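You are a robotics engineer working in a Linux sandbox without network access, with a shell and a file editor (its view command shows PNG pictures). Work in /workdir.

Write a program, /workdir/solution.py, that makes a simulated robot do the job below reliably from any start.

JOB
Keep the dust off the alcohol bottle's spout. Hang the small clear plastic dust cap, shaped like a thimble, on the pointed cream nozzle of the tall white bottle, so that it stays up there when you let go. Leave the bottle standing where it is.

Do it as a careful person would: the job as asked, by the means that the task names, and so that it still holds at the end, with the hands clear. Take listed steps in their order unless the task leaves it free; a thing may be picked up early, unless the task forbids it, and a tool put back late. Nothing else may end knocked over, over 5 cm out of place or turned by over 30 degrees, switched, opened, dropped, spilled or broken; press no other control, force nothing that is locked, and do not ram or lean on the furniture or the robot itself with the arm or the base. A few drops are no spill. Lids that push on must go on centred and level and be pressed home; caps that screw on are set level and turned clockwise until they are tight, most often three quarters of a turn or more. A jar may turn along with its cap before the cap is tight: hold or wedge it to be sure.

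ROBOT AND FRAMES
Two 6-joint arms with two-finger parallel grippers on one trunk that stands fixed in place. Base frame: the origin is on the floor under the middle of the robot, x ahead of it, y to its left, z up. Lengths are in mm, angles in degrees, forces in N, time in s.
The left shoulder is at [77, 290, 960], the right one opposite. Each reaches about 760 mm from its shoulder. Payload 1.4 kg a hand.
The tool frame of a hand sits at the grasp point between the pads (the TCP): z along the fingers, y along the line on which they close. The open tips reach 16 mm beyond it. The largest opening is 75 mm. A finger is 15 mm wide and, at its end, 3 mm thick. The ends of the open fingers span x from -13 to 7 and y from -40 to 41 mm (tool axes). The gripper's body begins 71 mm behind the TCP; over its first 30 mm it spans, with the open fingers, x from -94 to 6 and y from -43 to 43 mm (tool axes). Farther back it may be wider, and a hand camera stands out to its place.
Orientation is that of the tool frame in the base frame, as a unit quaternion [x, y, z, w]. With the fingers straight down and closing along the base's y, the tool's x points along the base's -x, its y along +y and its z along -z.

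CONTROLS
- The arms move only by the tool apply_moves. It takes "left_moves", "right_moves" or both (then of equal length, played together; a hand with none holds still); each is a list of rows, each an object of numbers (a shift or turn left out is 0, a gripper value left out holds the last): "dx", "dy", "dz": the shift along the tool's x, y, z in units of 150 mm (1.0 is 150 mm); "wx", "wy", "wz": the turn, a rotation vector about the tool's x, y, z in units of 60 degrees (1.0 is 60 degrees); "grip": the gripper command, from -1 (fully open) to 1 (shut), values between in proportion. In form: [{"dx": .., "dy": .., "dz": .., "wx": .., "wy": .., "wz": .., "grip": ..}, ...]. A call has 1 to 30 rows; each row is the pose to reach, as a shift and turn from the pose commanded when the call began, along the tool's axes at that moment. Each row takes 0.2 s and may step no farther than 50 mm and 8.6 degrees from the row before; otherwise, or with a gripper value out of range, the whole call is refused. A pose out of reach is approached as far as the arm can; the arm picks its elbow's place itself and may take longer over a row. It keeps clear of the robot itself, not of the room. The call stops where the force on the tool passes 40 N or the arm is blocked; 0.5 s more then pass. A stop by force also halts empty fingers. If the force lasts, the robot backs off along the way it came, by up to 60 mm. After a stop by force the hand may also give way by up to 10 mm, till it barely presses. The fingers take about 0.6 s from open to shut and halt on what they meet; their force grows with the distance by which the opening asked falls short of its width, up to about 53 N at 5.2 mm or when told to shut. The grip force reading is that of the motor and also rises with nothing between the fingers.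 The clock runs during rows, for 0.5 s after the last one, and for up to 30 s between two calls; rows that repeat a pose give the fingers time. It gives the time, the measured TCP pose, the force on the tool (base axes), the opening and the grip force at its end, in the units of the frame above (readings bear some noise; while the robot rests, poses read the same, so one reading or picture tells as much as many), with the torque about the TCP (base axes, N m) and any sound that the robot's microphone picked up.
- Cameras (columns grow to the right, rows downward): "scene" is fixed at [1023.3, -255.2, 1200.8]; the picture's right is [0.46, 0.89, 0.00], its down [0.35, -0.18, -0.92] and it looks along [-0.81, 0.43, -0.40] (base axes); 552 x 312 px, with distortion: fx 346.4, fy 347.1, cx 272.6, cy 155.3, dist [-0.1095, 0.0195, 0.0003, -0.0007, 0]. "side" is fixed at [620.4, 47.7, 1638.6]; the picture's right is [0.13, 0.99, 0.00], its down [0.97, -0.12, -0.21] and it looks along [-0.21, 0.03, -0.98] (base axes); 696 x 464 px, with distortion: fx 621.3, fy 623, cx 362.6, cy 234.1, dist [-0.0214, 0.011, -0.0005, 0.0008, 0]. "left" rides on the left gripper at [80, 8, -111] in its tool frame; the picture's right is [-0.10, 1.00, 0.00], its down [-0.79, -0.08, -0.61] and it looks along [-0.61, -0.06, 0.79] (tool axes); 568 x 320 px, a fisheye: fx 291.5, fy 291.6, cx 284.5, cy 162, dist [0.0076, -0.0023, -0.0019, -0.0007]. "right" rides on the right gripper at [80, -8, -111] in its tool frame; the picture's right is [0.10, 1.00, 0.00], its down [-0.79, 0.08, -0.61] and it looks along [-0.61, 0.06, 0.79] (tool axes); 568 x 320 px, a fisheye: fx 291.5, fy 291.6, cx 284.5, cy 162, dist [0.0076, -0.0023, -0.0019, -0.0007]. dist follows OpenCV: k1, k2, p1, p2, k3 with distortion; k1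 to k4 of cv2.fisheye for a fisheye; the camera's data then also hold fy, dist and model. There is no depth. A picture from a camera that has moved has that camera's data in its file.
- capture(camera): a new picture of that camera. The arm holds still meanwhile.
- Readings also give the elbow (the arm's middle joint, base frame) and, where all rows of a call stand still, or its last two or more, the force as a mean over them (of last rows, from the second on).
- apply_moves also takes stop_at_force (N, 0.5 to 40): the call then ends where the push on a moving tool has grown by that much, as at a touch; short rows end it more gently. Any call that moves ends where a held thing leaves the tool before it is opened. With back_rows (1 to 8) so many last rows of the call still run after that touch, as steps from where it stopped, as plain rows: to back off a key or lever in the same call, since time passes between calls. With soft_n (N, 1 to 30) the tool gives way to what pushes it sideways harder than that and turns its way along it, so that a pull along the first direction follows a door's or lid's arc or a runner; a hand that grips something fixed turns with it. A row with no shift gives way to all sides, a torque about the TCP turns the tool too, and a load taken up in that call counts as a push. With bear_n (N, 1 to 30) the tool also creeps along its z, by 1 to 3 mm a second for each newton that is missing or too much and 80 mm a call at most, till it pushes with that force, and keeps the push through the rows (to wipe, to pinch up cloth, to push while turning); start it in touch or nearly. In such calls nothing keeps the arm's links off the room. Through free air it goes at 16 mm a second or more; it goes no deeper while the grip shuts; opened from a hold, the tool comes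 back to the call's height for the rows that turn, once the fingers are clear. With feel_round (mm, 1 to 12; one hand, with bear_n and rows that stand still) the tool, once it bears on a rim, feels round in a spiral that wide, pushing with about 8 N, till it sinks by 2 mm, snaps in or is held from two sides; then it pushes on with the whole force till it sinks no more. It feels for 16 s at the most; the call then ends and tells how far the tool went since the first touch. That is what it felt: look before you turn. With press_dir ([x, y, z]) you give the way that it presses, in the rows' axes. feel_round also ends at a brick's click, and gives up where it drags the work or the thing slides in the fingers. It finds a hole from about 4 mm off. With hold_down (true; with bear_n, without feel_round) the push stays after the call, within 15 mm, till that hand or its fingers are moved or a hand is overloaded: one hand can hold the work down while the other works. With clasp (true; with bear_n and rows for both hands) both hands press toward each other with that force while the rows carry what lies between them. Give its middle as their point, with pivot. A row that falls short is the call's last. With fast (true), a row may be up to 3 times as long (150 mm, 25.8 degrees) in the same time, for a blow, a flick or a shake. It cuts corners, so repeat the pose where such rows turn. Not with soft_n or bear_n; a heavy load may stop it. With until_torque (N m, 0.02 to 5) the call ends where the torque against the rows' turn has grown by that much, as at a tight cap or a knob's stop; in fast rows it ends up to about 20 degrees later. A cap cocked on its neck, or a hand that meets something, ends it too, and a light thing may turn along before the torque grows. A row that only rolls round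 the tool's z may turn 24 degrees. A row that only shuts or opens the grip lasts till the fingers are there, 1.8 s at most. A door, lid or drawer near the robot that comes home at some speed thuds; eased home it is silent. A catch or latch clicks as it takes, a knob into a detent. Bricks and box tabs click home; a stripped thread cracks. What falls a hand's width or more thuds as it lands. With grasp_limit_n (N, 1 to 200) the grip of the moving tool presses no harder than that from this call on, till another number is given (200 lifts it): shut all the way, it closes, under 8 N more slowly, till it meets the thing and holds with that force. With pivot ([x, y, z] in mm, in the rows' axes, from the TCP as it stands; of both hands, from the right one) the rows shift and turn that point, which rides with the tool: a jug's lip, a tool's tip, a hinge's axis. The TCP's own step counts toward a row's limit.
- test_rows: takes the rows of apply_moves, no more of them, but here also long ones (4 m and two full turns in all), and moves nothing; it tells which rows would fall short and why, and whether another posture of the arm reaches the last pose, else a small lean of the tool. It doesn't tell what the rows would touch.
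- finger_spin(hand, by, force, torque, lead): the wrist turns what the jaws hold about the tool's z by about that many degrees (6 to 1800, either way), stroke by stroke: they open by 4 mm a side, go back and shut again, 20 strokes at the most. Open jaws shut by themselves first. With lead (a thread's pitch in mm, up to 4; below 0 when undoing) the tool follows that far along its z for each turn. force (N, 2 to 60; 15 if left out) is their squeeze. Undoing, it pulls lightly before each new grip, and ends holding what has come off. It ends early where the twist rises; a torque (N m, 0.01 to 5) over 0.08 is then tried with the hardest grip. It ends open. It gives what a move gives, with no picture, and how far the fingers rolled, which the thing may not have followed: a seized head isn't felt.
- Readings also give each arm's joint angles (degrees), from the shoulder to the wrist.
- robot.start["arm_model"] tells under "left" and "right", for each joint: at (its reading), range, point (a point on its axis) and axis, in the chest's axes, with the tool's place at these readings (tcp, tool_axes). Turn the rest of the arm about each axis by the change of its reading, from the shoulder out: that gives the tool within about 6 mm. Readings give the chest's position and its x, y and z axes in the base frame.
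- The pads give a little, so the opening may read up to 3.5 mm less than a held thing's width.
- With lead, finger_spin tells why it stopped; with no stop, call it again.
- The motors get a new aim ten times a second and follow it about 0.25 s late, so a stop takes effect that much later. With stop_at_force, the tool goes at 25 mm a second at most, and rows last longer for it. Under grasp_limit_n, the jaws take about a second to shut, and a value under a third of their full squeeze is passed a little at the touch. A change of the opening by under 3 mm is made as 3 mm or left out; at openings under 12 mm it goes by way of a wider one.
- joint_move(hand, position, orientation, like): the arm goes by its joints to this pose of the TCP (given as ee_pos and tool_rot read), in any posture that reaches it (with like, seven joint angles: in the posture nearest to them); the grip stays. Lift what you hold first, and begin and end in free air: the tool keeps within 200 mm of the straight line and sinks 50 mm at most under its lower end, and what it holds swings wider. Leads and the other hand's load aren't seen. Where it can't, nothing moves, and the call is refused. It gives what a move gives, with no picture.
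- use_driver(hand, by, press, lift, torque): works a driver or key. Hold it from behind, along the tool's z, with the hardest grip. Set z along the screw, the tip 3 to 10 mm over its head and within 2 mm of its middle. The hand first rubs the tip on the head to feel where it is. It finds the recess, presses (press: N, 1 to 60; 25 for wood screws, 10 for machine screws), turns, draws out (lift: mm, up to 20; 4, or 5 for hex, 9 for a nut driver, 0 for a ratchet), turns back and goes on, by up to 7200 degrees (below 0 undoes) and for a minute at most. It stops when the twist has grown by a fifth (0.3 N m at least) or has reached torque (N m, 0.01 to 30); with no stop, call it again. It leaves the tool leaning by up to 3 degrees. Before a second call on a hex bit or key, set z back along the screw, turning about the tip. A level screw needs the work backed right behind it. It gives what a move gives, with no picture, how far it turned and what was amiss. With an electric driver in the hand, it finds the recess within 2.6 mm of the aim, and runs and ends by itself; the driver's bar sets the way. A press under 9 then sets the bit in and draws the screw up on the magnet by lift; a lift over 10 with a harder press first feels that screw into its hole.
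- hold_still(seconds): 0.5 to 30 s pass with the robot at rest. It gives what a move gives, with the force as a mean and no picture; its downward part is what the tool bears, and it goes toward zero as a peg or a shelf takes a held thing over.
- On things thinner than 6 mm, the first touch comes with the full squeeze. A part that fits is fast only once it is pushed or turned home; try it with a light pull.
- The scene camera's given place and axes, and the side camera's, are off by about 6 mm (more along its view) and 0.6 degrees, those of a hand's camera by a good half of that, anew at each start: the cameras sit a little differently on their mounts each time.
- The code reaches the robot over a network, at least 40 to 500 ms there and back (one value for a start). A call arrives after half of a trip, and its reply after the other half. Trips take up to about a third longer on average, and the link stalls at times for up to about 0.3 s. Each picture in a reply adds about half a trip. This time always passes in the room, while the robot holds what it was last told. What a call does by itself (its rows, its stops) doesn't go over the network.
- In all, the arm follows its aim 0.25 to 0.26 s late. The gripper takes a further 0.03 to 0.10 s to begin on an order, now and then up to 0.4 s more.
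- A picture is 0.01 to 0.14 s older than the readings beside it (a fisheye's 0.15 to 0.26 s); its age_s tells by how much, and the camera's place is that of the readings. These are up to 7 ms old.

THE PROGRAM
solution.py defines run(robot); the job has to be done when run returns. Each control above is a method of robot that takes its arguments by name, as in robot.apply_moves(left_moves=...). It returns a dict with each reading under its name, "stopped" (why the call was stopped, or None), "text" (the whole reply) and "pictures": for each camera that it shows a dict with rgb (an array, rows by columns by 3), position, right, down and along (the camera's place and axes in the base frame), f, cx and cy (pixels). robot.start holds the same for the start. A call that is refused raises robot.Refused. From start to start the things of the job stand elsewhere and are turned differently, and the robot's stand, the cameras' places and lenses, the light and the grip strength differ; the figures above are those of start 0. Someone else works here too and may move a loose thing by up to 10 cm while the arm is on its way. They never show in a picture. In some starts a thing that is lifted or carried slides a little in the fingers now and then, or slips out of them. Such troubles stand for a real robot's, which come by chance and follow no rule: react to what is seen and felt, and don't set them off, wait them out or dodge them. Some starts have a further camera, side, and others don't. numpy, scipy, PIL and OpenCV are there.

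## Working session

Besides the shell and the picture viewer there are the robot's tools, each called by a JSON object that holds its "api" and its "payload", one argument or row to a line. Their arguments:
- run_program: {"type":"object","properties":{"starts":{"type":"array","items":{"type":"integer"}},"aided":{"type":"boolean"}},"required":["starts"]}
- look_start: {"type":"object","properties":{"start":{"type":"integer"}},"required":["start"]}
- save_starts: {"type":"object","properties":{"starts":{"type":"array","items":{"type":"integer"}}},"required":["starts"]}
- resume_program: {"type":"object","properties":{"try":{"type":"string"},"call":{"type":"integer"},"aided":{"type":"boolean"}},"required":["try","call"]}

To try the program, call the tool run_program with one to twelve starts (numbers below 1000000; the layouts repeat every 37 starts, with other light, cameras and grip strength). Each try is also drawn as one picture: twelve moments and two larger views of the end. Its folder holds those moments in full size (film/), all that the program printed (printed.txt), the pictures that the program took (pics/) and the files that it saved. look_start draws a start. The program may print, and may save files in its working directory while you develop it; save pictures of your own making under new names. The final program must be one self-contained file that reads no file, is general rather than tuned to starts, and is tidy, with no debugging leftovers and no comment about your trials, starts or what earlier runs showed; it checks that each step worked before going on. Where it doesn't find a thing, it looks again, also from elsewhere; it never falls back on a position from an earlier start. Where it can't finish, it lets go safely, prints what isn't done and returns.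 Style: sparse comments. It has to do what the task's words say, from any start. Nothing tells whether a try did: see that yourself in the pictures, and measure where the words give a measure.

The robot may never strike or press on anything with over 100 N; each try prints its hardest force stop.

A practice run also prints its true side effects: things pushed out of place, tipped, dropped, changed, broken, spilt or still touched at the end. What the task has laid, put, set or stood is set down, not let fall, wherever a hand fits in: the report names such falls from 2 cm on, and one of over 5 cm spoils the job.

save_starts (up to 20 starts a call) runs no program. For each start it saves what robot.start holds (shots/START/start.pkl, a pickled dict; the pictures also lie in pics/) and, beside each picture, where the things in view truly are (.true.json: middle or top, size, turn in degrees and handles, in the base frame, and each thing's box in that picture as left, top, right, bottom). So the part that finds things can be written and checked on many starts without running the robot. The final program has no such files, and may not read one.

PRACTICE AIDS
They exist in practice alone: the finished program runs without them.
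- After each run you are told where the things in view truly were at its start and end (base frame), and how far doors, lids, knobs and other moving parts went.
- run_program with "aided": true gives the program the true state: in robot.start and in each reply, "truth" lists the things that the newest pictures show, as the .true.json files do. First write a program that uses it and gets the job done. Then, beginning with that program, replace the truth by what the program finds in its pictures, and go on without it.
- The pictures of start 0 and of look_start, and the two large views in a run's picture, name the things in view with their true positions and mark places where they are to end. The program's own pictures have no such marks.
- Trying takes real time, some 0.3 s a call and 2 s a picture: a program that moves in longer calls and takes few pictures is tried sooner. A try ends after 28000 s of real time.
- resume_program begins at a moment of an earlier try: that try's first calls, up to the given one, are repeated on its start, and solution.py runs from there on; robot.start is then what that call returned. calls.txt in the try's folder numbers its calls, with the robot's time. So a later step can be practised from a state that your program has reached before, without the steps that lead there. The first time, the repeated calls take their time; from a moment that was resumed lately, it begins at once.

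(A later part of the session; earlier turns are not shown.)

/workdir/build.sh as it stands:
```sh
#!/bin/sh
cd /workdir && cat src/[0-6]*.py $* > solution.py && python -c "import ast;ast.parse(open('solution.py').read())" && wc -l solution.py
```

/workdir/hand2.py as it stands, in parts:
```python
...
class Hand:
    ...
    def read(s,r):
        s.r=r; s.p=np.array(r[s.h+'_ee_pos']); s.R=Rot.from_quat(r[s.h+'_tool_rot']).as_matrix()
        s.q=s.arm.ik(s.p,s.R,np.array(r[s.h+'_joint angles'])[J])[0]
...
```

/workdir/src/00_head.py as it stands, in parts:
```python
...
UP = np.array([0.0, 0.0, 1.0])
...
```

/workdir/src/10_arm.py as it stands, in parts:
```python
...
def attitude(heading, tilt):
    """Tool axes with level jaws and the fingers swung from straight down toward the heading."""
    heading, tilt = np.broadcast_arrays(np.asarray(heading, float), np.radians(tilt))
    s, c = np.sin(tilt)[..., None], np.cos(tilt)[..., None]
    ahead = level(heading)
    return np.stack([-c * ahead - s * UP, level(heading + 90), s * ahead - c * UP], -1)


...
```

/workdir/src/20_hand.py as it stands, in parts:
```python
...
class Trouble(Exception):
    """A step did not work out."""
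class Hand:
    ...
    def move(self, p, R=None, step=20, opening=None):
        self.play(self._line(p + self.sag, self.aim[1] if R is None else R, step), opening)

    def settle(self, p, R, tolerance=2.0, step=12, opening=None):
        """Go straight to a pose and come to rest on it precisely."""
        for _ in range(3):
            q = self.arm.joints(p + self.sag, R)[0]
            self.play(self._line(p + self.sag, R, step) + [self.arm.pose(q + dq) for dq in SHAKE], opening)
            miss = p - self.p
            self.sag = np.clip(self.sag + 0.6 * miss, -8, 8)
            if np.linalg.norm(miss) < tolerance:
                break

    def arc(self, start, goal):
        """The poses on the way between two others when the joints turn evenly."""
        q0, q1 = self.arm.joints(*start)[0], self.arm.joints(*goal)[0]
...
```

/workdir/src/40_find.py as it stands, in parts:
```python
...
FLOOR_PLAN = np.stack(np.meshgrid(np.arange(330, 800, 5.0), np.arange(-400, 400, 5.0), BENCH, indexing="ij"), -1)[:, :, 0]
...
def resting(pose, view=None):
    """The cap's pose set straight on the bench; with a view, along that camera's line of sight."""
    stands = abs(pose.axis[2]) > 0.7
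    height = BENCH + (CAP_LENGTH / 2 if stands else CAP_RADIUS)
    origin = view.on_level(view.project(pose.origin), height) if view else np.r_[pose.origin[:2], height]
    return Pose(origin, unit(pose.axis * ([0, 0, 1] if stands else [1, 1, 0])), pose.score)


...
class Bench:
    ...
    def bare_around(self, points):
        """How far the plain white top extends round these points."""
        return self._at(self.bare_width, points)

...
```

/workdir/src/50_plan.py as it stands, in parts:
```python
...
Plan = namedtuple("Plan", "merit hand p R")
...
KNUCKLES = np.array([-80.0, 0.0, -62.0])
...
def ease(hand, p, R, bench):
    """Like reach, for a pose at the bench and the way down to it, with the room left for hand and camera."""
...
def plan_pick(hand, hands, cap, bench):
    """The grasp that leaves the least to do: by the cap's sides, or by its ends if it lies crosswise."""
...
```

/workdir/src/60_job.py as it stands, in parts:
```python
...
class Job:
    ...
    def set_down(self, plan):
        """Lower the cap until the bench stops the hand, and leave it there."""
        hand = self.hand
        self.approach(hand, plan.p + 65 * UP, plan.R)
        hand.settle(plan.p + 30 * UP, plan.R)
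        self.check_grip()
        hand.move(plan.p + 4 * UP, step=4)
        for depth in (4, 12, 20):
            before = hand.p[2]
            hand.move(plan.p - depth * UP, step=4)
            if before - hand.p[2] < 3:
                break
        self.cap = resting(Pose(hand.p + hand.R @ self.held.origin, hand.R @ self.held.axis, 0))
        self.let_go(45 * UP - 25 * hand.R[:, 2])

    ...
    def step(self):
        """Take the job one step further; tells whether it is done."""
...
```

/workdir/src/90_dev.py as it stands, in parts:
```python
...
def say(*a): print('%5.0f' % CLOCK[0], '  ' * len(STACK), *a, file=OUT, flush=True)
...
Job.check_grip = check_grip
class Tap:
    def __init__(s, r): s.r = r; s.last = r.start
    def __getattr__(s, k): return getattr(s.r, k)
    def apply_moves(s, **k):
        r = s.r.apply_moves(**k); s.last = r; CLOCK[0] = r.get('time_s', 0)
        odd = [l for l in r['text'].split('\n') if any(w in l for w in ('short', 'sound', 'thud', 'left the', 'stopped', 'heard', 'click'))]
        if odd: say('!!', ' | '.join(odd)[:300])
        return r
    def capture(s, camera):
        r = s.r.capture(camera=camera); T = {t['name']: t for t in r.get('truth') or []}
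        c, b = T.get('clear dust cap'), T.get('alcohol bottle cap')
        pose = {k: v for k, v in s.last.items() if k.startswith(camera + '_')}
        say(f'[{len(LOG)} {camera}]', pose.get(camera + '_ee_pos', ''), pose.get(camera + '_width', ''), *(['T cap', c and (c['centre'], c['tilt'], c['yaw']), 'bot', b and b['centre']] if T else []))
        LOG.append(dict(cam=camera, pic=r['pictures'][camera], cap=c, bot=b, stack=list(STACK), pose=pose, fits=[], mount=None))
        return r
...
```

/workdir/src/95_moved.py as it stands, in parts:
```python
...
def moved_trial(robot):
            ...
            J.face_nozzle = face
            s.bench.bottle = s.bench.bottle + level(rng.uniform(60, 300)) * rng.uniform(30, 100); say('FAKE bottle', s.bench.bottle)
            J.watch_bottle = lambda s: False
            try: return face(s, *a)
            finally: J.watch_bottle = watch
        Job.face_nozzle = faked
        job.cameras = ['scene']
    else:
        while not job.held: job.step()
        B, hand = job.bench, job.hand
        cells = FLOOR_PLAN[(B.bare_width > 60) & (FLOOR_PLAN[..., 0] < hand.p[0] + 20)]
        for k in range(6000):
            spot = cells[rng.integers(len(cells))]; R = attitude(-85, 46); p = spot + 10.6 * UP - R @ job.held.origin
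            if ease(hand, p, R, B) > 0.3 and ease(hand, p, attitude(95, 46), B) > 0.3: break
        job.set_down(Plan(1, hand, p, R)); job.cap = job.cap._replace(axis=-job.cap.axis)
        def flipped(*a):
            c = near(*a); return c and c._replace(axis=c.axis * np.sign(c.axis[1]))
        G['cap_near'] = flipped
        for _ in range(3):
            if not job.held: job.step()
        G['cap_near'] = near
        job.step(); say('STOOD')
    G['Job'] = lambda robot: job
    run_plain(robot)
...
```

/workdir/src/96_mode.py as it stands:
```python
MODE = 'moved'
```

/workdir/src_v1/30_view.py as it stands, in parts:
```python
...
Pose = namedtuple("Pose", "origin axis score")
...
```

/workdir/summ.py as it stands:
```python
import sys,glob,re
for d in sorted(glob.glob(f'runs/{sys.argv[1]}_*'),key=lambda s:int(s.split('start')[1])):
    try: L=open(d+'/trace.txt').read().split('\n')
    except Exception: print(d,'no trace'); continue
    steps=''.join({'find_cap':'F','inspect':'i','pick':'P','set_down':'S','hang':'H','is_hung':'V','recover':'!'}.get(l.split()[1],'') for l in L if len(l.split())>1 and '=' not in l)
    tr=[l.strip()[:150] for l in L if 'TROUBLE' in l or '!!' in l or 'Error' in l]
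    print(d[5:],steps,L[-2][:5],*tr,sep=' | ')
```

{"api": "run_program", "payload": {
  "starts": [500440,733442,404,414],
  "aided": true
}}

```text
start 500440: the program ran to its end; ended at 135 s after 64 calls; force stops 0; side effects: none; picture: runs/022_start500440/film.png
truly, at the start (base frame, mm): clear dust cap middle [537.0, -120.0, 761.0], turned -90.0 degrees; alcohol bottle cap middle [570.0, 0.0, 868.0], turned 137.0 degrees; stencil case middle [462.0, 150.0, 754.0], turned -90.0 degrees; grey screwdriver middle [479.0, 243.0, 761.0], turned 125.0 degrees; flux syringe cap middle [479.0, 210.0, 762.0], turned 118.0 degrees; plastic pry pick middle [495.0, 150.0, 753.0], turned -90.0 degrees; alcohol bottle middle [570.0, 0.0, 806.0], turned 137.0 degrees; earpiece speaker middle [504.0, 198.0, 754.0], turned -89.0 degrees; flux syringe middle [512.0, 228.0, 762.0], turned 118.0 degrees; toothbrush middle [475.0, 317.0, 758.0], turned 129.0 degrees; used wick piece middle [501.0, 286.0, 753.0], turned -90.0 degrees; phone battery middle [567.0, 170.0, 760.0], turned -91.0 degrees; opened phone middle [579.0, 168.0, 757.0], turned -91.0 degrees; steel dipping dish middle [655.0, -110.0, 764.0], turned -90.0 degrees; flex cable middle [583.0, 239.0, 755.0], turned -90.0 degrees; steel spatula middle [558.0, 307.0, 755.0], turned 128.0 degrees
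truly, at the end (base frame, mm): clear dust cap middle [570.0, 0.0, 879.0], turned -145.0 degrees; alcohol bottle cap middle [570.0, 0.0, 868.0], turned 137.0 degrees; ring light thumbscrew middle [489.0, 607.0, 971.0], turned to -0.0 degrees (shut 0.0, open 360.0); zoom knob middle [472.0, 627.0, 997.0], turned to 0.0 degrees (shut 0.0, open 270.0); soldering iron middle [421.0, 505.0, 764.0], turned 180.0 degrees; toothbrush middle [475.0, 317.0, 758.0], turned 129.0 degrees; phone main board middle [495.0, 462.0, 773.0], turned -64.0 degrees; grey screwdriver middle [479.0, 243.0, 761.0], turned 125.0 degrees; board holder middle [510.0, 473.0, 769.0], turned -64.0 degrees; used wick piece middle [501.0, 286.0, 753.0], turned -90.0 degrees; microscope head middle [512.0, 650.0, 1048.0], slid to -0.0 (shut -20.0, open 20.0); flux syringe cap middle [479.0, 210.0, 762.0], turned 118.0 degrees; solder wick spool middle [461.0, 555.0, 764.0], turned -90.0 degrees; crumpled tissue middle [550.0, 340.0, 760.0]; flux syringe middle [512.0, 228.0, 762.0], turned 118.0 degrees; soldering iron cord middle [441.0, 395.0, 687.0]
truly, parts that move: ring light thumbscrew turns from 0 (shut) to 360 (open) degrees: -0 at the start, -0 to -0 on the way, -0 at the end; microscope head slides from -20 (shut) to 20 (open) mm: -0 at the start, -0 to -0 on the way, -0 at the end; plate temperature dial turns from 0 (shut) to 270 (open) degrees: 0 at the start, 0 to 0 on the way, 0 at the end; preheating plate switch turns from 0 (shut) to 44 (open) degrees: -0 at the start, -0 to -0 on the way, -0 at the end; zoom knob turns from 0 (shut) to 270 (open) degrees: 0 at the start, 0 to 0 on the way, 0 at the end; tweezers arm turns from 0 (shut) to 3 (open) degrees: -0 at the start, -0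 to -0 on the way, -0 at the end; holder jaw slides from -3 (shut) to 8 (open) mm: -0.1 at the start, -0.1 to -0.1 on the way, -0.1 at the end
The cap hangs on the nozzle.

start 733442: the program ran to its end; ended at 137 s after 65 calls; force stops 0; side effects: none; picture: runs/022_start733442/film.png
truly, at the start (base frame, mm): clear dust cap middle [587.0, -20.0, 761.0], turned -90.0 degrees; alcohol bottle cap middle [615.0, 99.0, 868.0], turned -132.0 degrees; stencil case middle [512.0, 250.0, 754.0], turned -90.0 degrees; plastic pry pick middle [545.0, 250.0, 753.0], turned -90.0 degrees; grey screwdriver middle [529.0, 343.0, 761.0], turned 125.0 degrees; flux syringe cap middle [529.0, 310.0, 762.0], turned 118.0 degrees; alcohol bottle middle [615.0, 99.0, 806.0], turned -132.0 degrees; earpiece speaker middle [554.0, 298.0, 754.0], turned -89.0 degrees; flux syringe middle [562.0, 328.0, 762.0], turned 118.0 degrees; phone battery middle [617.0, 270.0, 760.0], turned -91.0 degrees; used wick piece middle [551.0, 386.0, 753.0], turned -90.0 degrees; toothbrush middle [525.0, 417.0, 758.0], turned 129.0 degrees; opened phone middle [629.0, 268.0, 757.0], turned -91.0 degrees
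truly, at the end (base frame, mm): clear dust cap middle [615.0, 99.0, 879.0], turned -149.0 degrees; alcohol bottle cap middle [615.0, 99.0, 868.0], turned -132.0 degrees; grey screwdriver middle [529.0, 343.0, 761.0], turned 125.0 degrees; toothbrush middle [525.0, 417.0, 758.0], turned 129.0 degrees; flux syringe cap middle [529.0, 310.0, 762.0], turned 118.0 degrees; stencil case middle [512.0, 250.0, 754.0], turned -90.0 degrees; used wick piece middle [551.0, 386.0, 753.0], turned -90.0 degrees; flux syringe middle [562.0, 328.0, 762.0], turned 118.0 degrees; earpiece speaker middle [554.0, 298.0, 754.0], turned -89.0 degrees; plastic pry pick middle [545.0, 250.0, 753.0], turned -90.0 degrees; soldering iron middle [471.0, 605.0, 764.0], turned 180.0 degrees; phone main board middle [545.0, 562.0, 773.0], turned -64.0 degrees; crumpled tissue middle [600.0, 440.0, 760.0]; steel spatula middle [608.0, 407.0, 755.0], turned 128.0 degrees; soldering iron cord middle [491.0, 495.0, 687.0]; board holder middle [560.0, 573.0, 769.0], turned -64.0 degrees
truly, parts that move: ring light thumbscrew turns from 0 (shut) to 360 (open) degrees: -0 at the start, -0 to -0 on the way, -0 at the end; plate temperature dial turns from 0 (shut) to 270 (open) degrees: 0 at the start, 0 to 0 on the way, 0 at the end; preheating plate switch turns from 0 (shut) to 44 (open) degrees: -0 at the start, -0 to -0 on the way, -0 at the end; tweezers arm turns from 0 (shut) to 3 (open) degrees: -0 at the start, -0 to -0 on the way, -0 at the end; zoom knob turns from 0 (shut) to 270 (open) degrees: 0 at the start, 0 to 0 on the way, 0 at the end
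The cap hangs on the nozzle.

start 404: the program ran to its end; ended at 147 s after 71 calls; force stops 0; side effects: none; picture: runs/022_start404/film.png
truly, at the start (base frame, mm): clear dust cap middle [537.0, -20.0, 761.0], turned -90.0 degrees; alcohol bottle cap middle [565.0, 168.0, 868.0], turned -44.0 degrees; stencil case middle [462.0, 250.0, 754.0], turned -90.0 degrees; plastic pry pick middle [495.0, 250.0, 753.0], turned -90.0 degrees; alcohol bottle middle [565.0, 168.0, 806.0], turned -44.0 degrees; flux syringe cap middle [479.0, 310.0, 762.0], turned 118.0 degrees; grey screwdriver middle [479.0, 343.0, 761.0], turned 125.0 degrees; earpiece speaker middle [504.0, 298.0, 754.0], turned -89.0 degrees; flux syringe middle [512.0, 328.0, 762.0], turned 118.0 degrees; phone battery middle [567.0, 270.0, 760.0], turned -91.0 degrees; opened phone middle [579.0, 268.0, 757.0], turned -91.0 degrees; toothbrush middle [475.0, 417.0, 758.0], turned 129.0 degrees; flex cable middle [583.0, 339.0, 755.0], turned -90.0 degrees; charging board middle [577.0, 364.0, 754.0], turned -90.0 degrees; steel spatula middle [558.0, 407.0, 755.0], turned 128.0 degrees; marker pen middle [653.0, 222.0, 757.0], turned -1.0 degrees
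truly, at the end (base frame, mm): clear dust cap middle [565.0, 168.0, 879.0], turned -143.0 degrees; alcohol bottle cap middle [565.0, 168.0, 868.0], turned -44.0 degrees; grey screwdriver middle [479.0, 343.0, 761.0], turned 125.0 degrees; flux syringe cap middle [479.0, 310.0, 762.0], turned 118.0 degrees; toothbrush middle [475.0, 417.0, 758.0], turned 129.0 degrees; stencil case middle [462.0, 250.0, 754.0], turned -90.0 degrees; used wick piece middle [501.0, 386.0, 753.0], turned -90.0 degrees; flux syringe middle [512.0, 328.0, 762.0], turned 118.0 degrees; earpiece speaker middle [504.0, 298.0, 754.0], turned -89.0 degrees; plastic pry pick middle [495.0, 250.0, 753.0], turned -90.0 degrees; soldering iron middle [421.0, 605.0, 764.0], turned 180.0 degrees; steel spatula middle [558.0, 407.0, 755.0], turned 128.0 degrees; crumpled tissue middle [550.0, 440.0, 760.0]; phone main board middle [495.0, 562.0, 773.0], turned -64.0 degrees; charging board middle [577.0, 364.0, 754.0], turned -90.0 degrees; phone battery middle [567.0, 270.0, 760.0], turned -91.0 degrees
truly, parts that move: plate temperature dial turns from 0 (shut) to 270 (open) degrees: 0 at the start, 0 to 0 on the way, 0 at the end; preheating plate switch turns from 0 (shut) to 44 (open) degrees: -0 at the start, -0 to -0 on the way, -0 at the end; tweezers arm turns from 0 (shut) to 3 (open) degrees: -0 at the start, -0 to -0 on the way, -0 at the end
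The cap hangs on the nozzle.

start 414: the program ran to its end; ended at 137 s after 63 calls; force stops 0; side effects: none; picture: runs/022_start414/film.png
truly, at the start (base frame, mm): clear dust cap middle [587.0, -120.0, 761.0], turned -90.0 degrees; alcohol bottle cap middle [598.0, 38.0, 868.0], turned 8.0 degrees; stencil case middle [512.0, 150.0, 754.0], turned -90.0 degrees; grey screwdriver middle [529.0, 243.0, 761.0], turned 125.0 degrees; flux syringe cap middle [529.0, 210.0, 762.0], turned 118.0 degrees; plastic pry pick middle [545.0, 150.0, 753.0], turned -90.0 degrees; earpiece speaker middle [554.0, 198.0, 754.0], turned -89.0 degrees; alcohol bottle middle [598.0, 38.0, 806.0], turned 8.0 degrees; flux syringe middle [562.0, 228.0, 762.0], turned 118.0 degrees; toothbrush middle [525.0, 317.0, 758.0], turned 129.0 degrees; phone battery middle [617.0, 170.0, 760.0], turned -91.0 degrees
truly, at the end (base frame, mm): clear dust cap middle [598.0, 38.0, 879.0], turned -146.0 degrees; alcohol bottle cap middle [598.0, 38.0, 868.0], turned 8.0 degrees; soldering iron middle [471.0, 505.0, 764.0], turned 180.0 degrees; ring light thumbscrew middle [539.0, 607.0, 971.0], turned to -0.0 degrees (shut 0.0, open 360.0); zoom knob middle [522.0, 627.0, 997.0], turned to 0.0 degrees (shut 0.0, open 270.0); toothbrush middle [525.0, 317.0, 758.0], turned 129.0 degrees; grey screwdriver middle [529.0, 243.0, 761.0], turned 125.0 degrees; phone main board middle [545.0, 462.0, 773.0], turned -64.0 degrees; used wick piece middle [551.0, 286.0, 753.0], turned -90.0 degrees; board holder middle [560.0, 473.0, 769.0], turned -64.0 degrees; flux syringe cap middle [529.0, 210.0, 762.0], turned 118.0 degrees; microscope head middle [562.0, 650.0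, 1048.0], slid to -0.0 (shut -20.0, open 20.0); solder wick spool middle [511.0, 555.0, 764.0], turned -90.0 degrees; holder jaw middle [572.0, 479.0, 771.0], slid to -0.1 (shut -3.0, open 8.0); soldering iron cord middle [491.0, 395.0, 687.0]; flux syringe middle [562.0, 228.0, 762.0], turned 118.0 degrees
truly, parts that move: ring light thumbscrew turns from 0 (shut) to 360 (open) degrees: -0 at the start, -0 to -0 on the way, -0 at the end; zoom knob turns from 0 (shut) to 270 (open) degrees: 0 at the start, 0 to 0 on the way, 0 at the end; microscope head slides from -20 (shut) to 20 (open) mm: -0 at the start, -0 to -0 on the way, -0 at the end; holder jaw slides from -3 (shut) to 8 (open) mm: -0.1 at the start, -0.1 to -0.1 on the way, -0.1 at the end; plate temperature dial turns from 0 (shut) to 270 (open) degrees: 0 at the start, 0 to 0 on the way, 0 at the end; preheating plate switch turns from 0 (shut) to 44 (open) degrees: -0 at the start, -0 to -0 on the way, -0 at the end; tweezers arm turns from 0 (shut) to 3 (open) degrees: -0 at the start, -0 to -0 on the way, -0 at the end
The cap hangs on the nozzle.
```

```bash
cd /workdir; python summ.py 022; for d in runs/022_*; do echo $d; grep "mount_error\|grip " $d/trace.txt | cut -c1-120 | awk 'NR<=2 || NR%2==1' ; done; python summ.py 021
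```

```text
022_start404 | FiPSPHV |   141
022_start414 | FiPSPHV |   128
022_start500440 | FiPSPHV |   127
022_start733442 | FiPSPHV |   131
runs/022_start404
    0  mount_error = [ -4.4   1.  -10.4]
    0  mount_error = [ 2.7 -0.7  2.2]
   48    grip 20.3 Pose([-2.1  0.  12.5] [-0.68, 0.0, 0.73] 0.00)
  102    grip 20.3 Pose([ 0.9 -0.  12.2] [0.71, 0.0, 0.71] 0.00)
runs/022_start414
    0  mount_error = [  1.5   1.6 -10.2]
    0  mount_error = [-1.  -2.2 -6.8]
   41    grip 20.2 Pose([-2.   0.  13.9] [-0.69, -0.0, 0.73] 0.00)
   88    grip 20.7 Pose([ 1.7 -0.  12.6] [0.75, -0.0, 0.66] 0.00)
runs/022_start500440
    0  mount_error = [1.5 1.6 7.3]
    0  mount_error = [ 1.1 -1.3 -1.4]
   42    grip 20.2 Pose([-2.2 -0.  12.7] [-0.68, -0.0, 0.73] 0.00)
   92    grip 20.5 Pose([ 1.6 -0.  12.1] [0.72, -0.0, 0.69] 0.00)
runs/022_start733442
    0  mount_error = [0.6 2.4 8.5]
    0  mount_error = [-0.5  0.8 -3.5]
   39    grip 20.5 Pose([-0.3  0.  13.8] [-0.7, 0.0, 0.71] 0.00)
   99    grip 20.5 Pose([ 3.5 -0.  12.6] [0.69, -0.0, 0.73] 0.00)
021_start99445 | FiPPSPHV |   144
021_start250444 | FiPPSPHV |   148
021_start500440 | FiPPSP!FiPP!FiP!FiP!FiPHV |   307 | 107    TROUBLE the cap is not in the hand | 152    TROUBLE the cap is not in the hand | 191    TROUBLE the cap is not in the hand | 230    TROUBLE the cap is not in the hand
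021_start612441 | FiPPSPHV |   144
021_start733442 | FiPPSPH!HV |   140 | 110      TROUBLE the nozzle is not where it was
021_start904443 | FiPPSPHV |   125
```

```bash
cd /workdir; echo "MODE = 'up'" > src/96_mode.py; ./build.sh src/90_dev.py src/95_moved.py src/96_mode.py
```

```text
1134 solution.py
```

{"api": "run_program", "payload": {
  "starts": [810450,320451,45452],
  "aided": true
}}

```text
start 810450: the program ran to its end; ended at 305 s after 134 calls; force stops 0; side effects: none; picture: runs/023_start810450/film.png
truly, at the start (base frame, mm): clear dust cap middle [537.0, -70.0, 761.0], turned -90.0 degrees; alcohol bottle cap middle [488.0, 41.0, 868.0], turned 16.0 degrees; alcohol bottle middle [488.0, 41.0, 806.0], turned 16.0 degrees; stencil case middle [462.0, 200.0, 754.0], turned -90.0 degrees; plastic pry pick middle [495.0, 200.0, 753.0], turned -90.0 degrees; grey screwdriver middle [479.0, 293.0, 761.0], turned 125.0 degrees; flux syringe cap middle [479.0, 260.0, 762.0], turned 118.0 degrees; earpiece speaker middle [504.0, 248.0, 754.0], turned -89.0 degrees; flux syringe middle [512.0, 278.0, 762.0], turned 118.0 degrees; phone battery middle [567.0, 220.0, 760.0], turned -91.0 degrees; opened phone middle [579.0, 218.0, 757.0], turned -91.0 degrees; toothbrush middle [475.0, 367.0, 758.0], turned 129.0 degrees; flex cable middle [583.0, 289.0, 755.0], turned -90.0 degrees; charging board middle [577.0, 314.0, 754.0], turned -90.0 degrees; steel spatula middle [558.0, 357.0, 755.0], turned 128.0 degrees; marker pen middle [653.0, 172.0, 757.0], turned -1.0 degrees
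truly, at the end (base frame, mm): clear dust cap middle [488.0, 41.0, 879.0], turned -167.0 degrees; alcohol bottle cap middle [488.0, 41.0, 868.0], turned 16.0 degrees; toothbrush middle [475.0, 367.0, 758.0], turned 129.0 degrees; grey screwdriver middle [479.0, 293.0, 761.0], turned 125.0 degrees; flux syringe cap middle [479.0, 260.0, 762.0], turned 118.0 degrees; used wick piece middle [501.0, 336.0, 753.0], turned -90.0 degrees; soldering iron middle [421.0, 555.0, 764.0], turned 180.0 degrees; flux syringe middle [512.0, 278.0, 762.0], turned 118.0 degrees; ring light thumbscrew middle [489.0, 657.0, 971.0], turned to -0.0 degrees (shut 0.0, open 360.0); stencil case middle [462.0, 200.0, 754.0], turned -90.0 degrees; phone main board middle [495.0, 512.0, 773.0], turned -64.0 degrees; zoom knob middle [472.0, 677.0, 997.0], turned to 0.0 degrees (shut 0.0, open 270.0); earpiece speaker middle [504.0, 248.0, 754.0], turned -89.0 degrees; crumpled tissue middle [550.0, 390.0, 760.0]; board holder middle [510.0, 523.0, 769.0], turned -64.0 degrees; steel spatula middle [558.0, 357.0, 755.0], turned 128.0 degrees
truly, parts that move: ring light thumbscrew turns from 0 (shut) to 360 (open) degrees: -0 at the start, -0 to -0 on the way, -0 at the end; zoom knob turns from 0 (shut) to 270 (open) degrees: 0 at the start, 0 to 0 on the way, 0 at the end; plate temperature dial turns from 0 (shut) to 270 (open) degrees: 0 at the start, 0 to 0 on the way, 0 at the end; preheating plate switch turns from 0 (shut) to 44 (open) degrees: -0 at the start, -0 to -0 on the way, -0 at the end; tweezers arm turns from 0 (shut) to 3 (open) degrees: -0 at the start, -0 to -0 on the way, -0 at the end
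The cap hangs on the nozzle.

start 320451: the program ran to its end; ended at 91 s after 39 calls; force stops 0; side effects: clear cap was dropped, not set down; picture: runs/023_start320451/film.png
truly, at the start (base frame, mm): clear dust cap middle [537.0, -70.0, 761.0], turned -90.0 degrees; alcohol bottle cap middle [583.0, 97.0, 868.0], turned 59.0 degrees; stencil case middle [462.0, 200.0, 754.0], turned -90.0 degrees; plastic pry pick middle [495.0, 200.0, 753.0], turned -90.0 degrees; grey screwdriver middle [479.0, 293.0, 761.0], turned 125.0 degrees; flux syringe cap middle [479.0, 260.0, 762.0], turned 118.0 degrees; earpiece speaker middle [504.0, 248.0, 754.0], turned -89.0 degrees; alcohol bottle middle [583.0, 97.0, 806.0], turned 59.0 degrees; flux syringe middle [512.0, 278.0, 762.0], turned 118.0 degrees; phone battery middle [567.0, 220.0, 760.0], turned -91.0 degrees; used wick piece middle [501.0, 336.0, 753.0], turned -90.0 degrees; opened phone middle [579.0, 218.0, 757.0], turned -91.0 degrees; toothbrush middle [475.0, 367.0, 758.0], turned 129.0 degrees; scrap shield middle [643.0, -253.0, 755.0], turned -120.0 degrees; steel dipping dish middle [655.0, -60.0, 764.0], turned -90.0 degrees; scrap tin middle [655.0, -260.0, 768.0], turned -90.0 degrees
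truly, at the end (base frame, mm): alcohol bottle cap middle [583.0, 97.0, 868.0], turned 59.0 degrees; scrap shield middle [643.0, -253.0, 755.0], turned -120.0 degrees; scrap tin middle [655.0, -260.0, 768.0], turned -90.0 degrees; scrap shield middle [655.0, -274.0, 755.0], turned 0.0 degrees; scrap shield middle [667.0, -253.0, 755.0], turned 120.0 degrees; steel dipping dish middle [655.0, -60.0, 764.0], turned -90.0 degrees; plate temperature dial middle [720.0, -184.0, 779.0], turned to 0.0 degrees (shut 0.0, open 270.0); toothbrush middle [475.0, 367.0, 758.0], turned 129.0 degrees; preheating plate switch middle [717.0, -240.0, 775.0], turned to -0.0 degrees (shut 0.0, open 44.0); grey screwdriver middle [479.0, 293.0, 761.0], turned 125.0 degrees; flux syringe cap middle [479.0, 260.0, 762.0], turned 118.0 degrees; used wick piece middle [501.0, 336.0, 753.0], turned -90.0 degrees; alcohol bottle middle [583.0, 97.0, 806.0], turned 59.0 degrees; soldering iron middle [421.0, 555.0, 764.0], turned 180.0 degrees; ring light thumbscrew middle [489.0, 657.0, 971.0], turned to -0.0 degrees (shut 0.0, open 360.0); flux syringe middle [512.0, 278.0, 762.0], turned 118.0 degrees
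truly, parts that move: ring light thumbscrew turns from 0 (shut) to 360 (open) degrees: -0 at the start, -0 to -0 on the way, -0 at the end; zoom knob turns from 0 (shut) to 270 (open) degrees: 0 at the start, 0 to 0 on the way, 0 at the end; plate temperature dial turns from 0 (shut) to 270 (open) degrees: 0 at the start, 0 to 0 on the way, 0 at the end; preheating plate switch turns from 0 (shut) to 44 (open) degrees: -0 at the start, -0 to -0 on the way, -0 at the end
CRASH ck
    raise Trouble("the cap is not where it was")
<run_path>.Trouble: the cap is not where it was

start 45452: the program ran to its end; ended at 88 s after 38 calls; force stops 0; side effects: clear cap on the floor; clear cap was dropped, not set down; picture: runs/023_start45452/film.png
truly, at the start (base frame, mm): clear dust cap middle [537.0, -20.0, 761.0], turned -90.0 degrees; alcohol bottle cap middle [476.0, 135.0, 868.0], turned -100.0 degrees; alcohol bottle middle [476.0, 135.0, 806.0], turned -100.0 degrees; stencil case middle [462.0, 250.0, 754.0], turned -90.0 degrees; grey screwdriver middle [479.0, 343.0, 761.0], turned 125.0 degrees; plastic pry pick middle [495.0, 250.0, 753.0], turned -90.0 degrees; flux syringe cap middle [479.0, 310.0, 762.0], turned 118.0 degrees; earpiece speaker middle [504.0, 298.0, 754.0], turned -89.0 degrees; flux syringe middle [512.0, 328.0, 762.0], turned 118.0 degrees; phone battery middle [567.0, 270.0, 760.0], turned -91.0 degrees; used wick piece middle [501.0, 386.0, 753.0], turned -90.0 degrees; toothbrush middle [475.0, 417.0, 758.0], turned 129.0 degrees; opened phone middle [579.0, 268.0, 757.0], turned -91.0 degrees; flex cable middle [583.0, 339.0, 755.0], turned -90.0 degrees; charging board middle [577.0, 364.0, 754.0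], turned -90.0 degrees; steel spatula middle [558.0, 407.0, 755.0], turned 128.0 degrees
truly, at the end (base frame, mm): alcohol bottle cap middle [476.0, 135.0, 868.0], turned -100.0 degrees; alcohol bottle middle [476.0, 135.0, 806.0], turned -100.0 degrees; steel dipping dish middle [655.0, -10.0, 764.0], turned -90.0 degrees; grey screwdriver middle [479.0, 343.0, 761.0], turned 125.0 degrees; scrap shield middle [643.0, -203.0, 755.0], turned -120.0 degrees; toothbrush middle [475.0, 417.0, 758.0], turned 129.0 degrees; flux syringe cap middle [479.0, 310.0, 762.0], turned 118.0 degrees; scrap tin middle [655.0, -210.0, 768.0], turned -90.0 degrees; stencil case middle [462.0, 250.0, 754.0], turned -90.0 degrees; scrap shield middle [655.0, -224.0, 755.0], turned 0.0 degrees; used wick piece middle [501.0, 386.0, 753.0], turned -90.0 degrees; scrap shield middle [667.0, -203.0, 755.0], turned 120.0 degrees; flux syringe middle [512.0, 328.0, 762.0], turned 118.0 degrees; earpiece speaker middle [504.0, 298.0, 754.0], turned -89.0 degrees; plastic pry pick middle [495.0, 250.0, 753.0], turned -90.0 degrees; soldering iron middle [421.0, 605.0, 764.0], turned 180.0 degrees
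truly, parts that move: plate temperature dial turns from 0 (shut) to 270 (open) degrees: 0 at the start, 0 to 0 on the way, 0 at the end; preheating plate switch turns from 0 (shut) to 44 (open) degrees: -0 at the start, -0 to -0 on the way, -0 at the end
CRASH ck
    raise Trouble("the cap is not where it was")
<run_path>.Trouble: the cap is not where it was
```

```bash
cd /workdir; for s in 320451 45452; do echo == $s; grep -v "caps_in\|bottle_in" runs/023_start$s/trace.txt | cut -c1-200 | sed -n '12,32p'; done; echo; grep -v "caps_in\|bottle_in\|scene\]\|side\]\|track" runs/023_start810450/trace.txt | cut -c1-170 | sed -n '8,60p'
```

```text
== 320451
   17      cap_near = Pose([535.2 -73.7 772.4] [1.0, 0.04, 0.07] 1.44)
   17    inspect = True
   17  [7 side]   T cap ([537.0, -70.0, 761.0], 89, -90.0) bot [583.0, 97.0, 868.0]
   17  pick 
   26    [8 side]   T cap ([537.0, -70.0, 761.0], 89, -90.0) bot [583.0, 97.0, 868.0]
   26    [9 right] [487.0, -76.5, 814.9] 48.0 T cap ([537.0, -70.0, 761.0], 89, -90.0) bot [583.0, 97.0, 868.0]
   26    cap_near = Pose([531.  -65.6 768. ] [1.0, 0.02, 0.06] 1.33)
   34      [10 right] [503.4, -66.0, 796.2] 48.0 T cap ([537.0, -70.0, 761.0], 89, -90.0) bot [583.0, 97.0, 868.0]
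   34    track = Pose([531.7 -64.5 766.4] [1.0, -0.0, 0.08] 0.92)
   38      [11 right] [521.1, -64.6, 772.1] 48.0 T cap ([537.0, -70.0, 761.0], 89, -90.0) bot [583.0, 97.0, 868.0]
   38    track = Pose([534.6 -63.4 764.4] [1.0, 0.01, 0.07] 0.86)
   42      [12 right] [525.1, -63.8, 772.6] 48.0 T cap ([537.0, -70.0, 761.0], 89, -90.0) bot [583.0, 97.0, 868.0]
   42    track = Pose([535.9 -62.5 763.9] [1.0, 0.01, 0.07] 0.85)
   47    grip 20.6 Pose([-0.5  0.  13.9] [-0.7, -0.0, 0.71] 0.00)
   48    grip 20.6 Pose([-0.5  0.  13.9] [-0.7, -0.0, 0.71] 0.00)
   48  set_down Plan(1.00 right [ 489.1 -134.7  769.9] h-85 t46)
   54    !! right hand out of reach, approached as far as the arm can: row 15 (row 15: joint 4, 6 at its end (1 is at the shoulder); short by 8.0 mm and 2.0 degrees)
   54    [13 side]   T cap ([388.0, -175.0, 908.0], 97, -171.0) bot [583.0, 97.0, 868.0]
   60    !! right hand out of reach, approached as far as the arm can: row 3 (row 3: joint 6 at its end (1 is at the shoulder); short by 11.0 mm and 2.0 degrees)
   72    !! right hand out of reach, approached as far as the arm can: row 7 (row 7: joint 6 at its end (1 is at the shoulder); short by 4.0 mm and 1.0 degrees)
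   76    !! heard: thud, thud, thud
== 45452
   17    inspect = True
   17  [6 side]   T cap ([537.0, -20.0, 761.0], 89, -90.0) bot [476.0, 135.0, 868.0]
   17  pick 
   27    [7 side]   T cap ([537.0, -20.0, 761.0], 89, -90.0) bot [476.0, 135.0, 868.0]
   27    [8 scene]   T cap ([537.0, -20.0, 761.0], 89, -90.0) bot [476.0, 135.0, 868.0]
   27    [9 right] [484.3, -26.7, 813.9] 47.9 T cap ([537.0, -20.0, 761.0], 89, -90.0) bot [476.0, 135.0, 868.0]
   27    cap_near = Pose([531.5 -19.7 761.1] [1.0, -0.01, 0.03] 1.38)
   36      [10 right] [504.9, -19.4, 790.1] 47.9 T cap ([537.0, -20.0, 761.0], 89, -90.0) bot [476.0, 135.0, 868.0]
   36    track = Pose([532.7 -19.9 760.1] [1.0, 0.0, 0.05] 0.94)
   41      [11 right] [522.5, -21.3, 766.5] 47.9 T cap ([537.0, -20.0, 761.0], 89, -90.0) bot [476.0, 135.0, 868.0]
   41    track = Pose([532.8 -19.7 759.7] [1.0, -0.01, 0.02] 0.89)
   45    grip 20.5 Pose([-1.8  0.  12.2] [-0.68, -0.0, 0.73] 0.00)
   47    grip 20.5 Pose([-1.8  0.  12.2] [-0.68, -0.0, 0.73] 0.00)
   47  set_down Plan(1.00 right [484.1 -45.  767.8] h-85 t46)
   52    !! right hand out of reach, approached as far as the arm can: row 14 (row 14: joint 4, 6 at its end (1 is at the shoulder); short by 17.0 mm and 5.0 degrees)
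   52    [12 side]   T cap ([381.0, -107.0, 889.0], 100, -161.0) bot [476.0, 135.0, 868.0]
   52    [13 scene]   T cap ([381.0, -107.0, 889.0], 100, -161.0) bot [476.0, 135.0, 868.0]
   56    !! right hand out of reach, approached as far as the arm can: row 3 (row 3: joint 4, 6 at its end (1 is at the shoulder); short by 12.0 mm and 0.0 degrees)
   57    !! right hand out of reach, approached as far as the arm can: row 1 (row 1: joint 4, 6 at its end (1 is at the shoulder); short by 8.0 mm and 0.0 degrees)
   58    !! right hand out of reach, approached as far as the arm can: row 1 (row 1: joint 4, 6 at its end (1 is at the shoulder); short by 8.0 mm and 0.0 degrees)
   60    !! right hand out of reach, approached as far as the arm can: row 4 (row 4: joint 4, 6 at its end (1 is at the shoulder); short by 5.0 mm and 1.0 degrees)

   18      cap_near = Pose([527.9 -72.7 770.3] [1.0, 0.01, 0.01] 1.57)
   18    inspect = True
   18  pick 
   26    [8 right] [480.7, -73.6, 827.7] 48.0 T cap ([537.0, -70.0, 761.0], 89, -90.0) bot [488.0, 41.0, 868.0]
   26    cap_near = Pose([528.9 -69.2 761.2] [1.0, 0.01, 0.01] 1.30)
   34      [9 right] [503.1, -69.8, 788.9] 48.0 T cap ([537.0, -70.0, 761.0], 89, -90.0) bot [488.0, 41.0, 868.0]
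   38      [10 right] [522.0, -68.5, 767.5] 48.0 T cap ([537.0, -70.0, 761.0], 89, -90.0) bot [488.0, 41.0, 868.0]
   42    grip 20.2 Pose([-1.1 -0.  13.1] [-0.69, -0.0, 0.72] 0.00)
   44    grip 20.2 Pose([-1.1 -0.  13.1] [-0.69, -0.0, 0.72] 0.00)
   44  set_down Plan(1.00 right [ 494.1 -224.9  768.9] h-85 t46)
   69  pick 
   77    [14 right] [457.1, -237.8, 824.5] 48.2 T cap ([503.0, -240.0, 761.0], 88, -175.0) bot [488.0, 41.0, 868.0]
   77    cap_near = Pose([ 496.9 -240.4  759.4] [0.16, -0.99, -0.01] 1.86)
   88      [15 right] [475.2, -243.3, 789.5] 48.2 T cap ([503.0, -240.0, 761.0], 88, -175.0) bot [488.0, 41.0, 868.0]
   92      [16 right] [493.0, -241.5, 764.6] 48.2 T cap ([503.0, -240.0, 761.0], 88, -175.0) bot [488.0, 41.0, 868.0]
   95    grip 34.2 Pose([-0.5 -0.   9.3] [-0.0, 1.0, 0.0] 0.00)
   97    grip 34.2 Pose([-0.5 -0.   9.3] [-0.0, 1.0, 0.0] 0.00)
   97  [17 right] [461.0, -247.5, 817.1] 34.2 T cap ([469.0, -245.0, 812.0], 89, -175.0) bot [488.0, 41.0, 868.0]
   97  see_held = Pose([ 468.2 -247.3  811.5] [-0.17, 0.99, 0.01] 0.69)
   97  set_down Plan(0.96 right [ 492.6 -213.6  766.7] h-60 t42)
  118  STOOD
  118  pick 
  126    [21 right] [461.3, -242.8, 826.3] 48.4 T cap ([501.0, -219.0, 761.0], 88, 117.0) bot [488.0, 41.0, 868.0]
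  126    cap_near = Pose([ 493.6 -224.2  761.2] [-0.89, -0.46, 0.04] 1.37)
  126  pick 
  138    [24 right] [478.5, -184.2, 828.6] 48.4 T cap ([501.0, -219.0, 761.0], 88, 117.0) bot [488.0, 41.0, 868.0]
  138    cap_near = Pose([ 497.3 -213.   761.6] [-0.85, -0.53, 0.01] 1.73)
  146      [25 right] [486.8, -194.7, 793.0] 48.4 T cap ([501.0, -219.0, 761.0], 88, 117.0) bot [488.0, 41.0, 868.0]
  153      [26 right] [495.4, -206.9, 768.9] 48.4 T cap ([501.0, -219.0, 761.0], 88, 117.0) bot [488.0, 41.0, 868.0]
  157      [27 right] [496.0, -209.6, 765.0] 48.4 T cap ([501.0, -219.0, 761.0], 88, 117.0) bot [488.0, 41.0, 868.0]
  160    grip 33.8 Pose([ 0.2 -0.   8.8] [-0.0, -1.0, 0.0] 0.00)
  162    grip 33.8 Pose([ 0.2 -0.   8.8] [-0.0, -1.0, 0.0] 0.00)
  162  [28 right] [477.4, -178.3, 808.3] 33.8 T cap ([484.0, -190.0, 803.0], 87, 119.0) bot [488.0, 41.0, 868.0]
  162  see_held = Pose([ 479.1 -184.7  803.2] [-0.88, -0.47, 0.07] 0.69)
  162  set_down Plan(0.97 right [ 489.2 -177.1  766.2] h30 t42)
  187  pick 
  195    [32 right] [489.7, -132.8, 827.5] 47.8 T cap ([518.0, -166.0, 761.0], 89, -150.0) bot [488.0, 41.0, 868.0]
  195    cap_near = Pose([ 514.6 -162.3  761.1] [0.49, -0.87, 0.04] 1.52)
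  203      [33 right] [501.5, -142.1, 790.3] 47.8 T cap ([518.0, -166.0, 761.0], 89, -150.0) bot [488.0, 41.0, 868.0]
  207      [34 right] [509.0, -153.4, 767.3] 47.8 T cap ([518.0, -166.0, 761.0], 89, -150.0) bot [488.0, 41.0, 868.0]
  211    grip 20.4 Pose([-2.2  0.  12.5] [-0.75, 0.0, 0.66] 0.00)
  213    grip 20.4 Pose([-2.2  0.  12.5] [-0.75, 0.0, 0.66] 0.00)
  213  [35 right] [491.4, -123.3, 813.2] 20.4 T cap ([500.0, -136.0, 805.0], 89, -150.0) bot [488.0, 41.0, 868.0]
  213  see_held = Pose([ 496.7 -131.8  804.7] [0.5, -0.86, 0.04] 0.93)
  213  set_down Plan(0.98 right [ 494.4 -122.   778.1] h-90 t-38)
  236  pick 
  245    [39 right] [461.1, -131.0, 834.6] 48.4 T cap ([501.0, -117.0, 767.0], 180, 178.0) bot [488.0, 41.0, 868.0]
  245    cap_near = Pose([ 495.7 -118.9  766.6] [-0.01, 0.01, -1.0] 1.62)
  256      [40 right] [476.9, -128.1, 799.7] 48.4 T cap ([501.0, -117.0, 767.0], 180, 178.0) bot [488.0, 41.0, 868.0]
  260      [41 right] [491.8, -120.7, 775.0] 48.4 T cap ([501.0, -117.0, 767.0], 180, 178.0) bot [488.0, 41.0, 868.0]
  264    grip 20.4 Pose([ 2.7 -0.  11.9] [0.73, -0.0, 0.68] 0.00)
  266    grip 20.4 Pose([ 2.7 -0.  11.9] [0.73, -0.0, 0.68] 0.00)
  266  [42 right] [459.4, -133.8, 826.0] 20.4 T cap ([468.0, -130.0, 818.0], 180, 178.0) bot [488.0, 41.0, 868.0]
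```

View /workdir/runs/023_start320451/film.png

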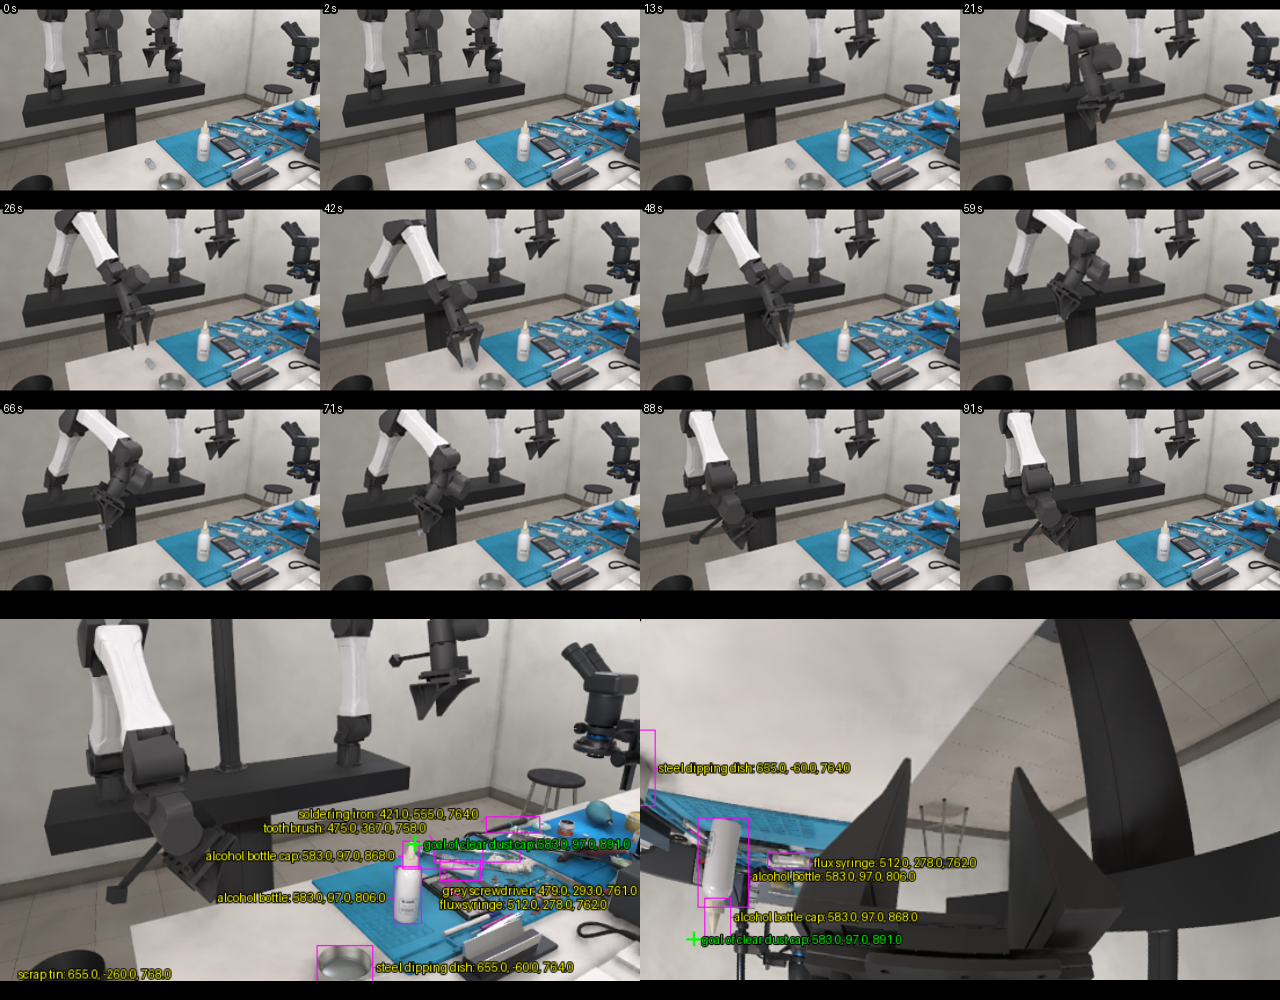

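```bash
cd /workdir; python - <<'E'
s=open('src/20_hand.py').read()
s=s.replace('''            if np.linalg.norm(miss) < tolerance:
                break
''','''            if np.linalg.norm(miss) < tolerance:
                return
        if np.linalg.norm(miss) > 15:
            raise Trouble(f"the {self.side} hand does not get to its place")
''')
open('src/20_hand.py','w').write(s)
s=open('src/60_job.py').read()
s=s.replace('''        for depth in (4, 12, 20):
            before = hand.p[2]
            hand.move(plan.p - depth * UP, step=4)
            if before - hand.p[2] < 3:
                break
''','''        for depth in (4, 12, 20, 28):
            before = hand.p[2]
            hand.move(plan.p - depth * UP, step=4)
            if before - hand.p[2] < 3:
                break
        else:
            self.misses += 1
            raise Trouble("the cap does not meet the bench")
''')
open('src/60_job.py','w').write(s)
s=open('src/95_moved.py').read()
a=s.index("        while not job.held: job.step()\n        B, hand"); b=s.index("    G['Job']")
s=s[:a]+'''        while not (job.held and job.held.axis[0] > 0.3): job.step()
        B, hand = job.bench, job.hand
        cells = FLOOR_PLAN[B.bare_width > 50]; best = (-9,)
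        for k in range(1500):
            spot = cells[rng.integers(len(cells))]; R = attitude(rng.uniform(-70, 70), -34); p = spot + 13 * UP - R @ job.held.origin
            if ease(hand, p, R, B) > 0.3 and B.bare_around(p + R @ KNUCKLES) > 15:
                fake = resting(Pose(spot, -R @ job.held.axis, 0))
                m = max(plan_pick(h, job.hands, fake, B).merit for h in job.hands)
                if m > best[0]: best = m, p, R
                if m > 2.5: break
        say('BEST', best[:2])
        if best[0] > 2:
            job.set_down(Plan(1, hand, *best[1:])); job.cap = job.cap._replace(axis=-job.cap.axis)
            def flipped(*a):
                c = near(*a); return c and c._replace(axis=c.axis * np.sign(c.axis[0]))
            G['cap_near'] = flipped
            with suppress(Trouble):
                for _ in range(3):
                    if not job.held: job.step()
                job.step()
            G['cap_near'] = near; say('STOOD')
'''+s[b:]
open('src/95_moved.py','w').write(s)
s=open('src/90_dev.py').read()
s=s.replace("class Tap:","""_lg = Job.let_go
def let_go(s, away):
    say('let_go at', s.hand.p, 'aim', s.hand.aim[0] - s.hand.sag); _lg(s, away)
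Job.let_go = let_go
class Tap:""")
open('src/90_dev.py','w').write(s)
E
./build.sh src/90_dev.py src/95_moved.py src/96_mode.py
```

```text
1150 solution.py
```

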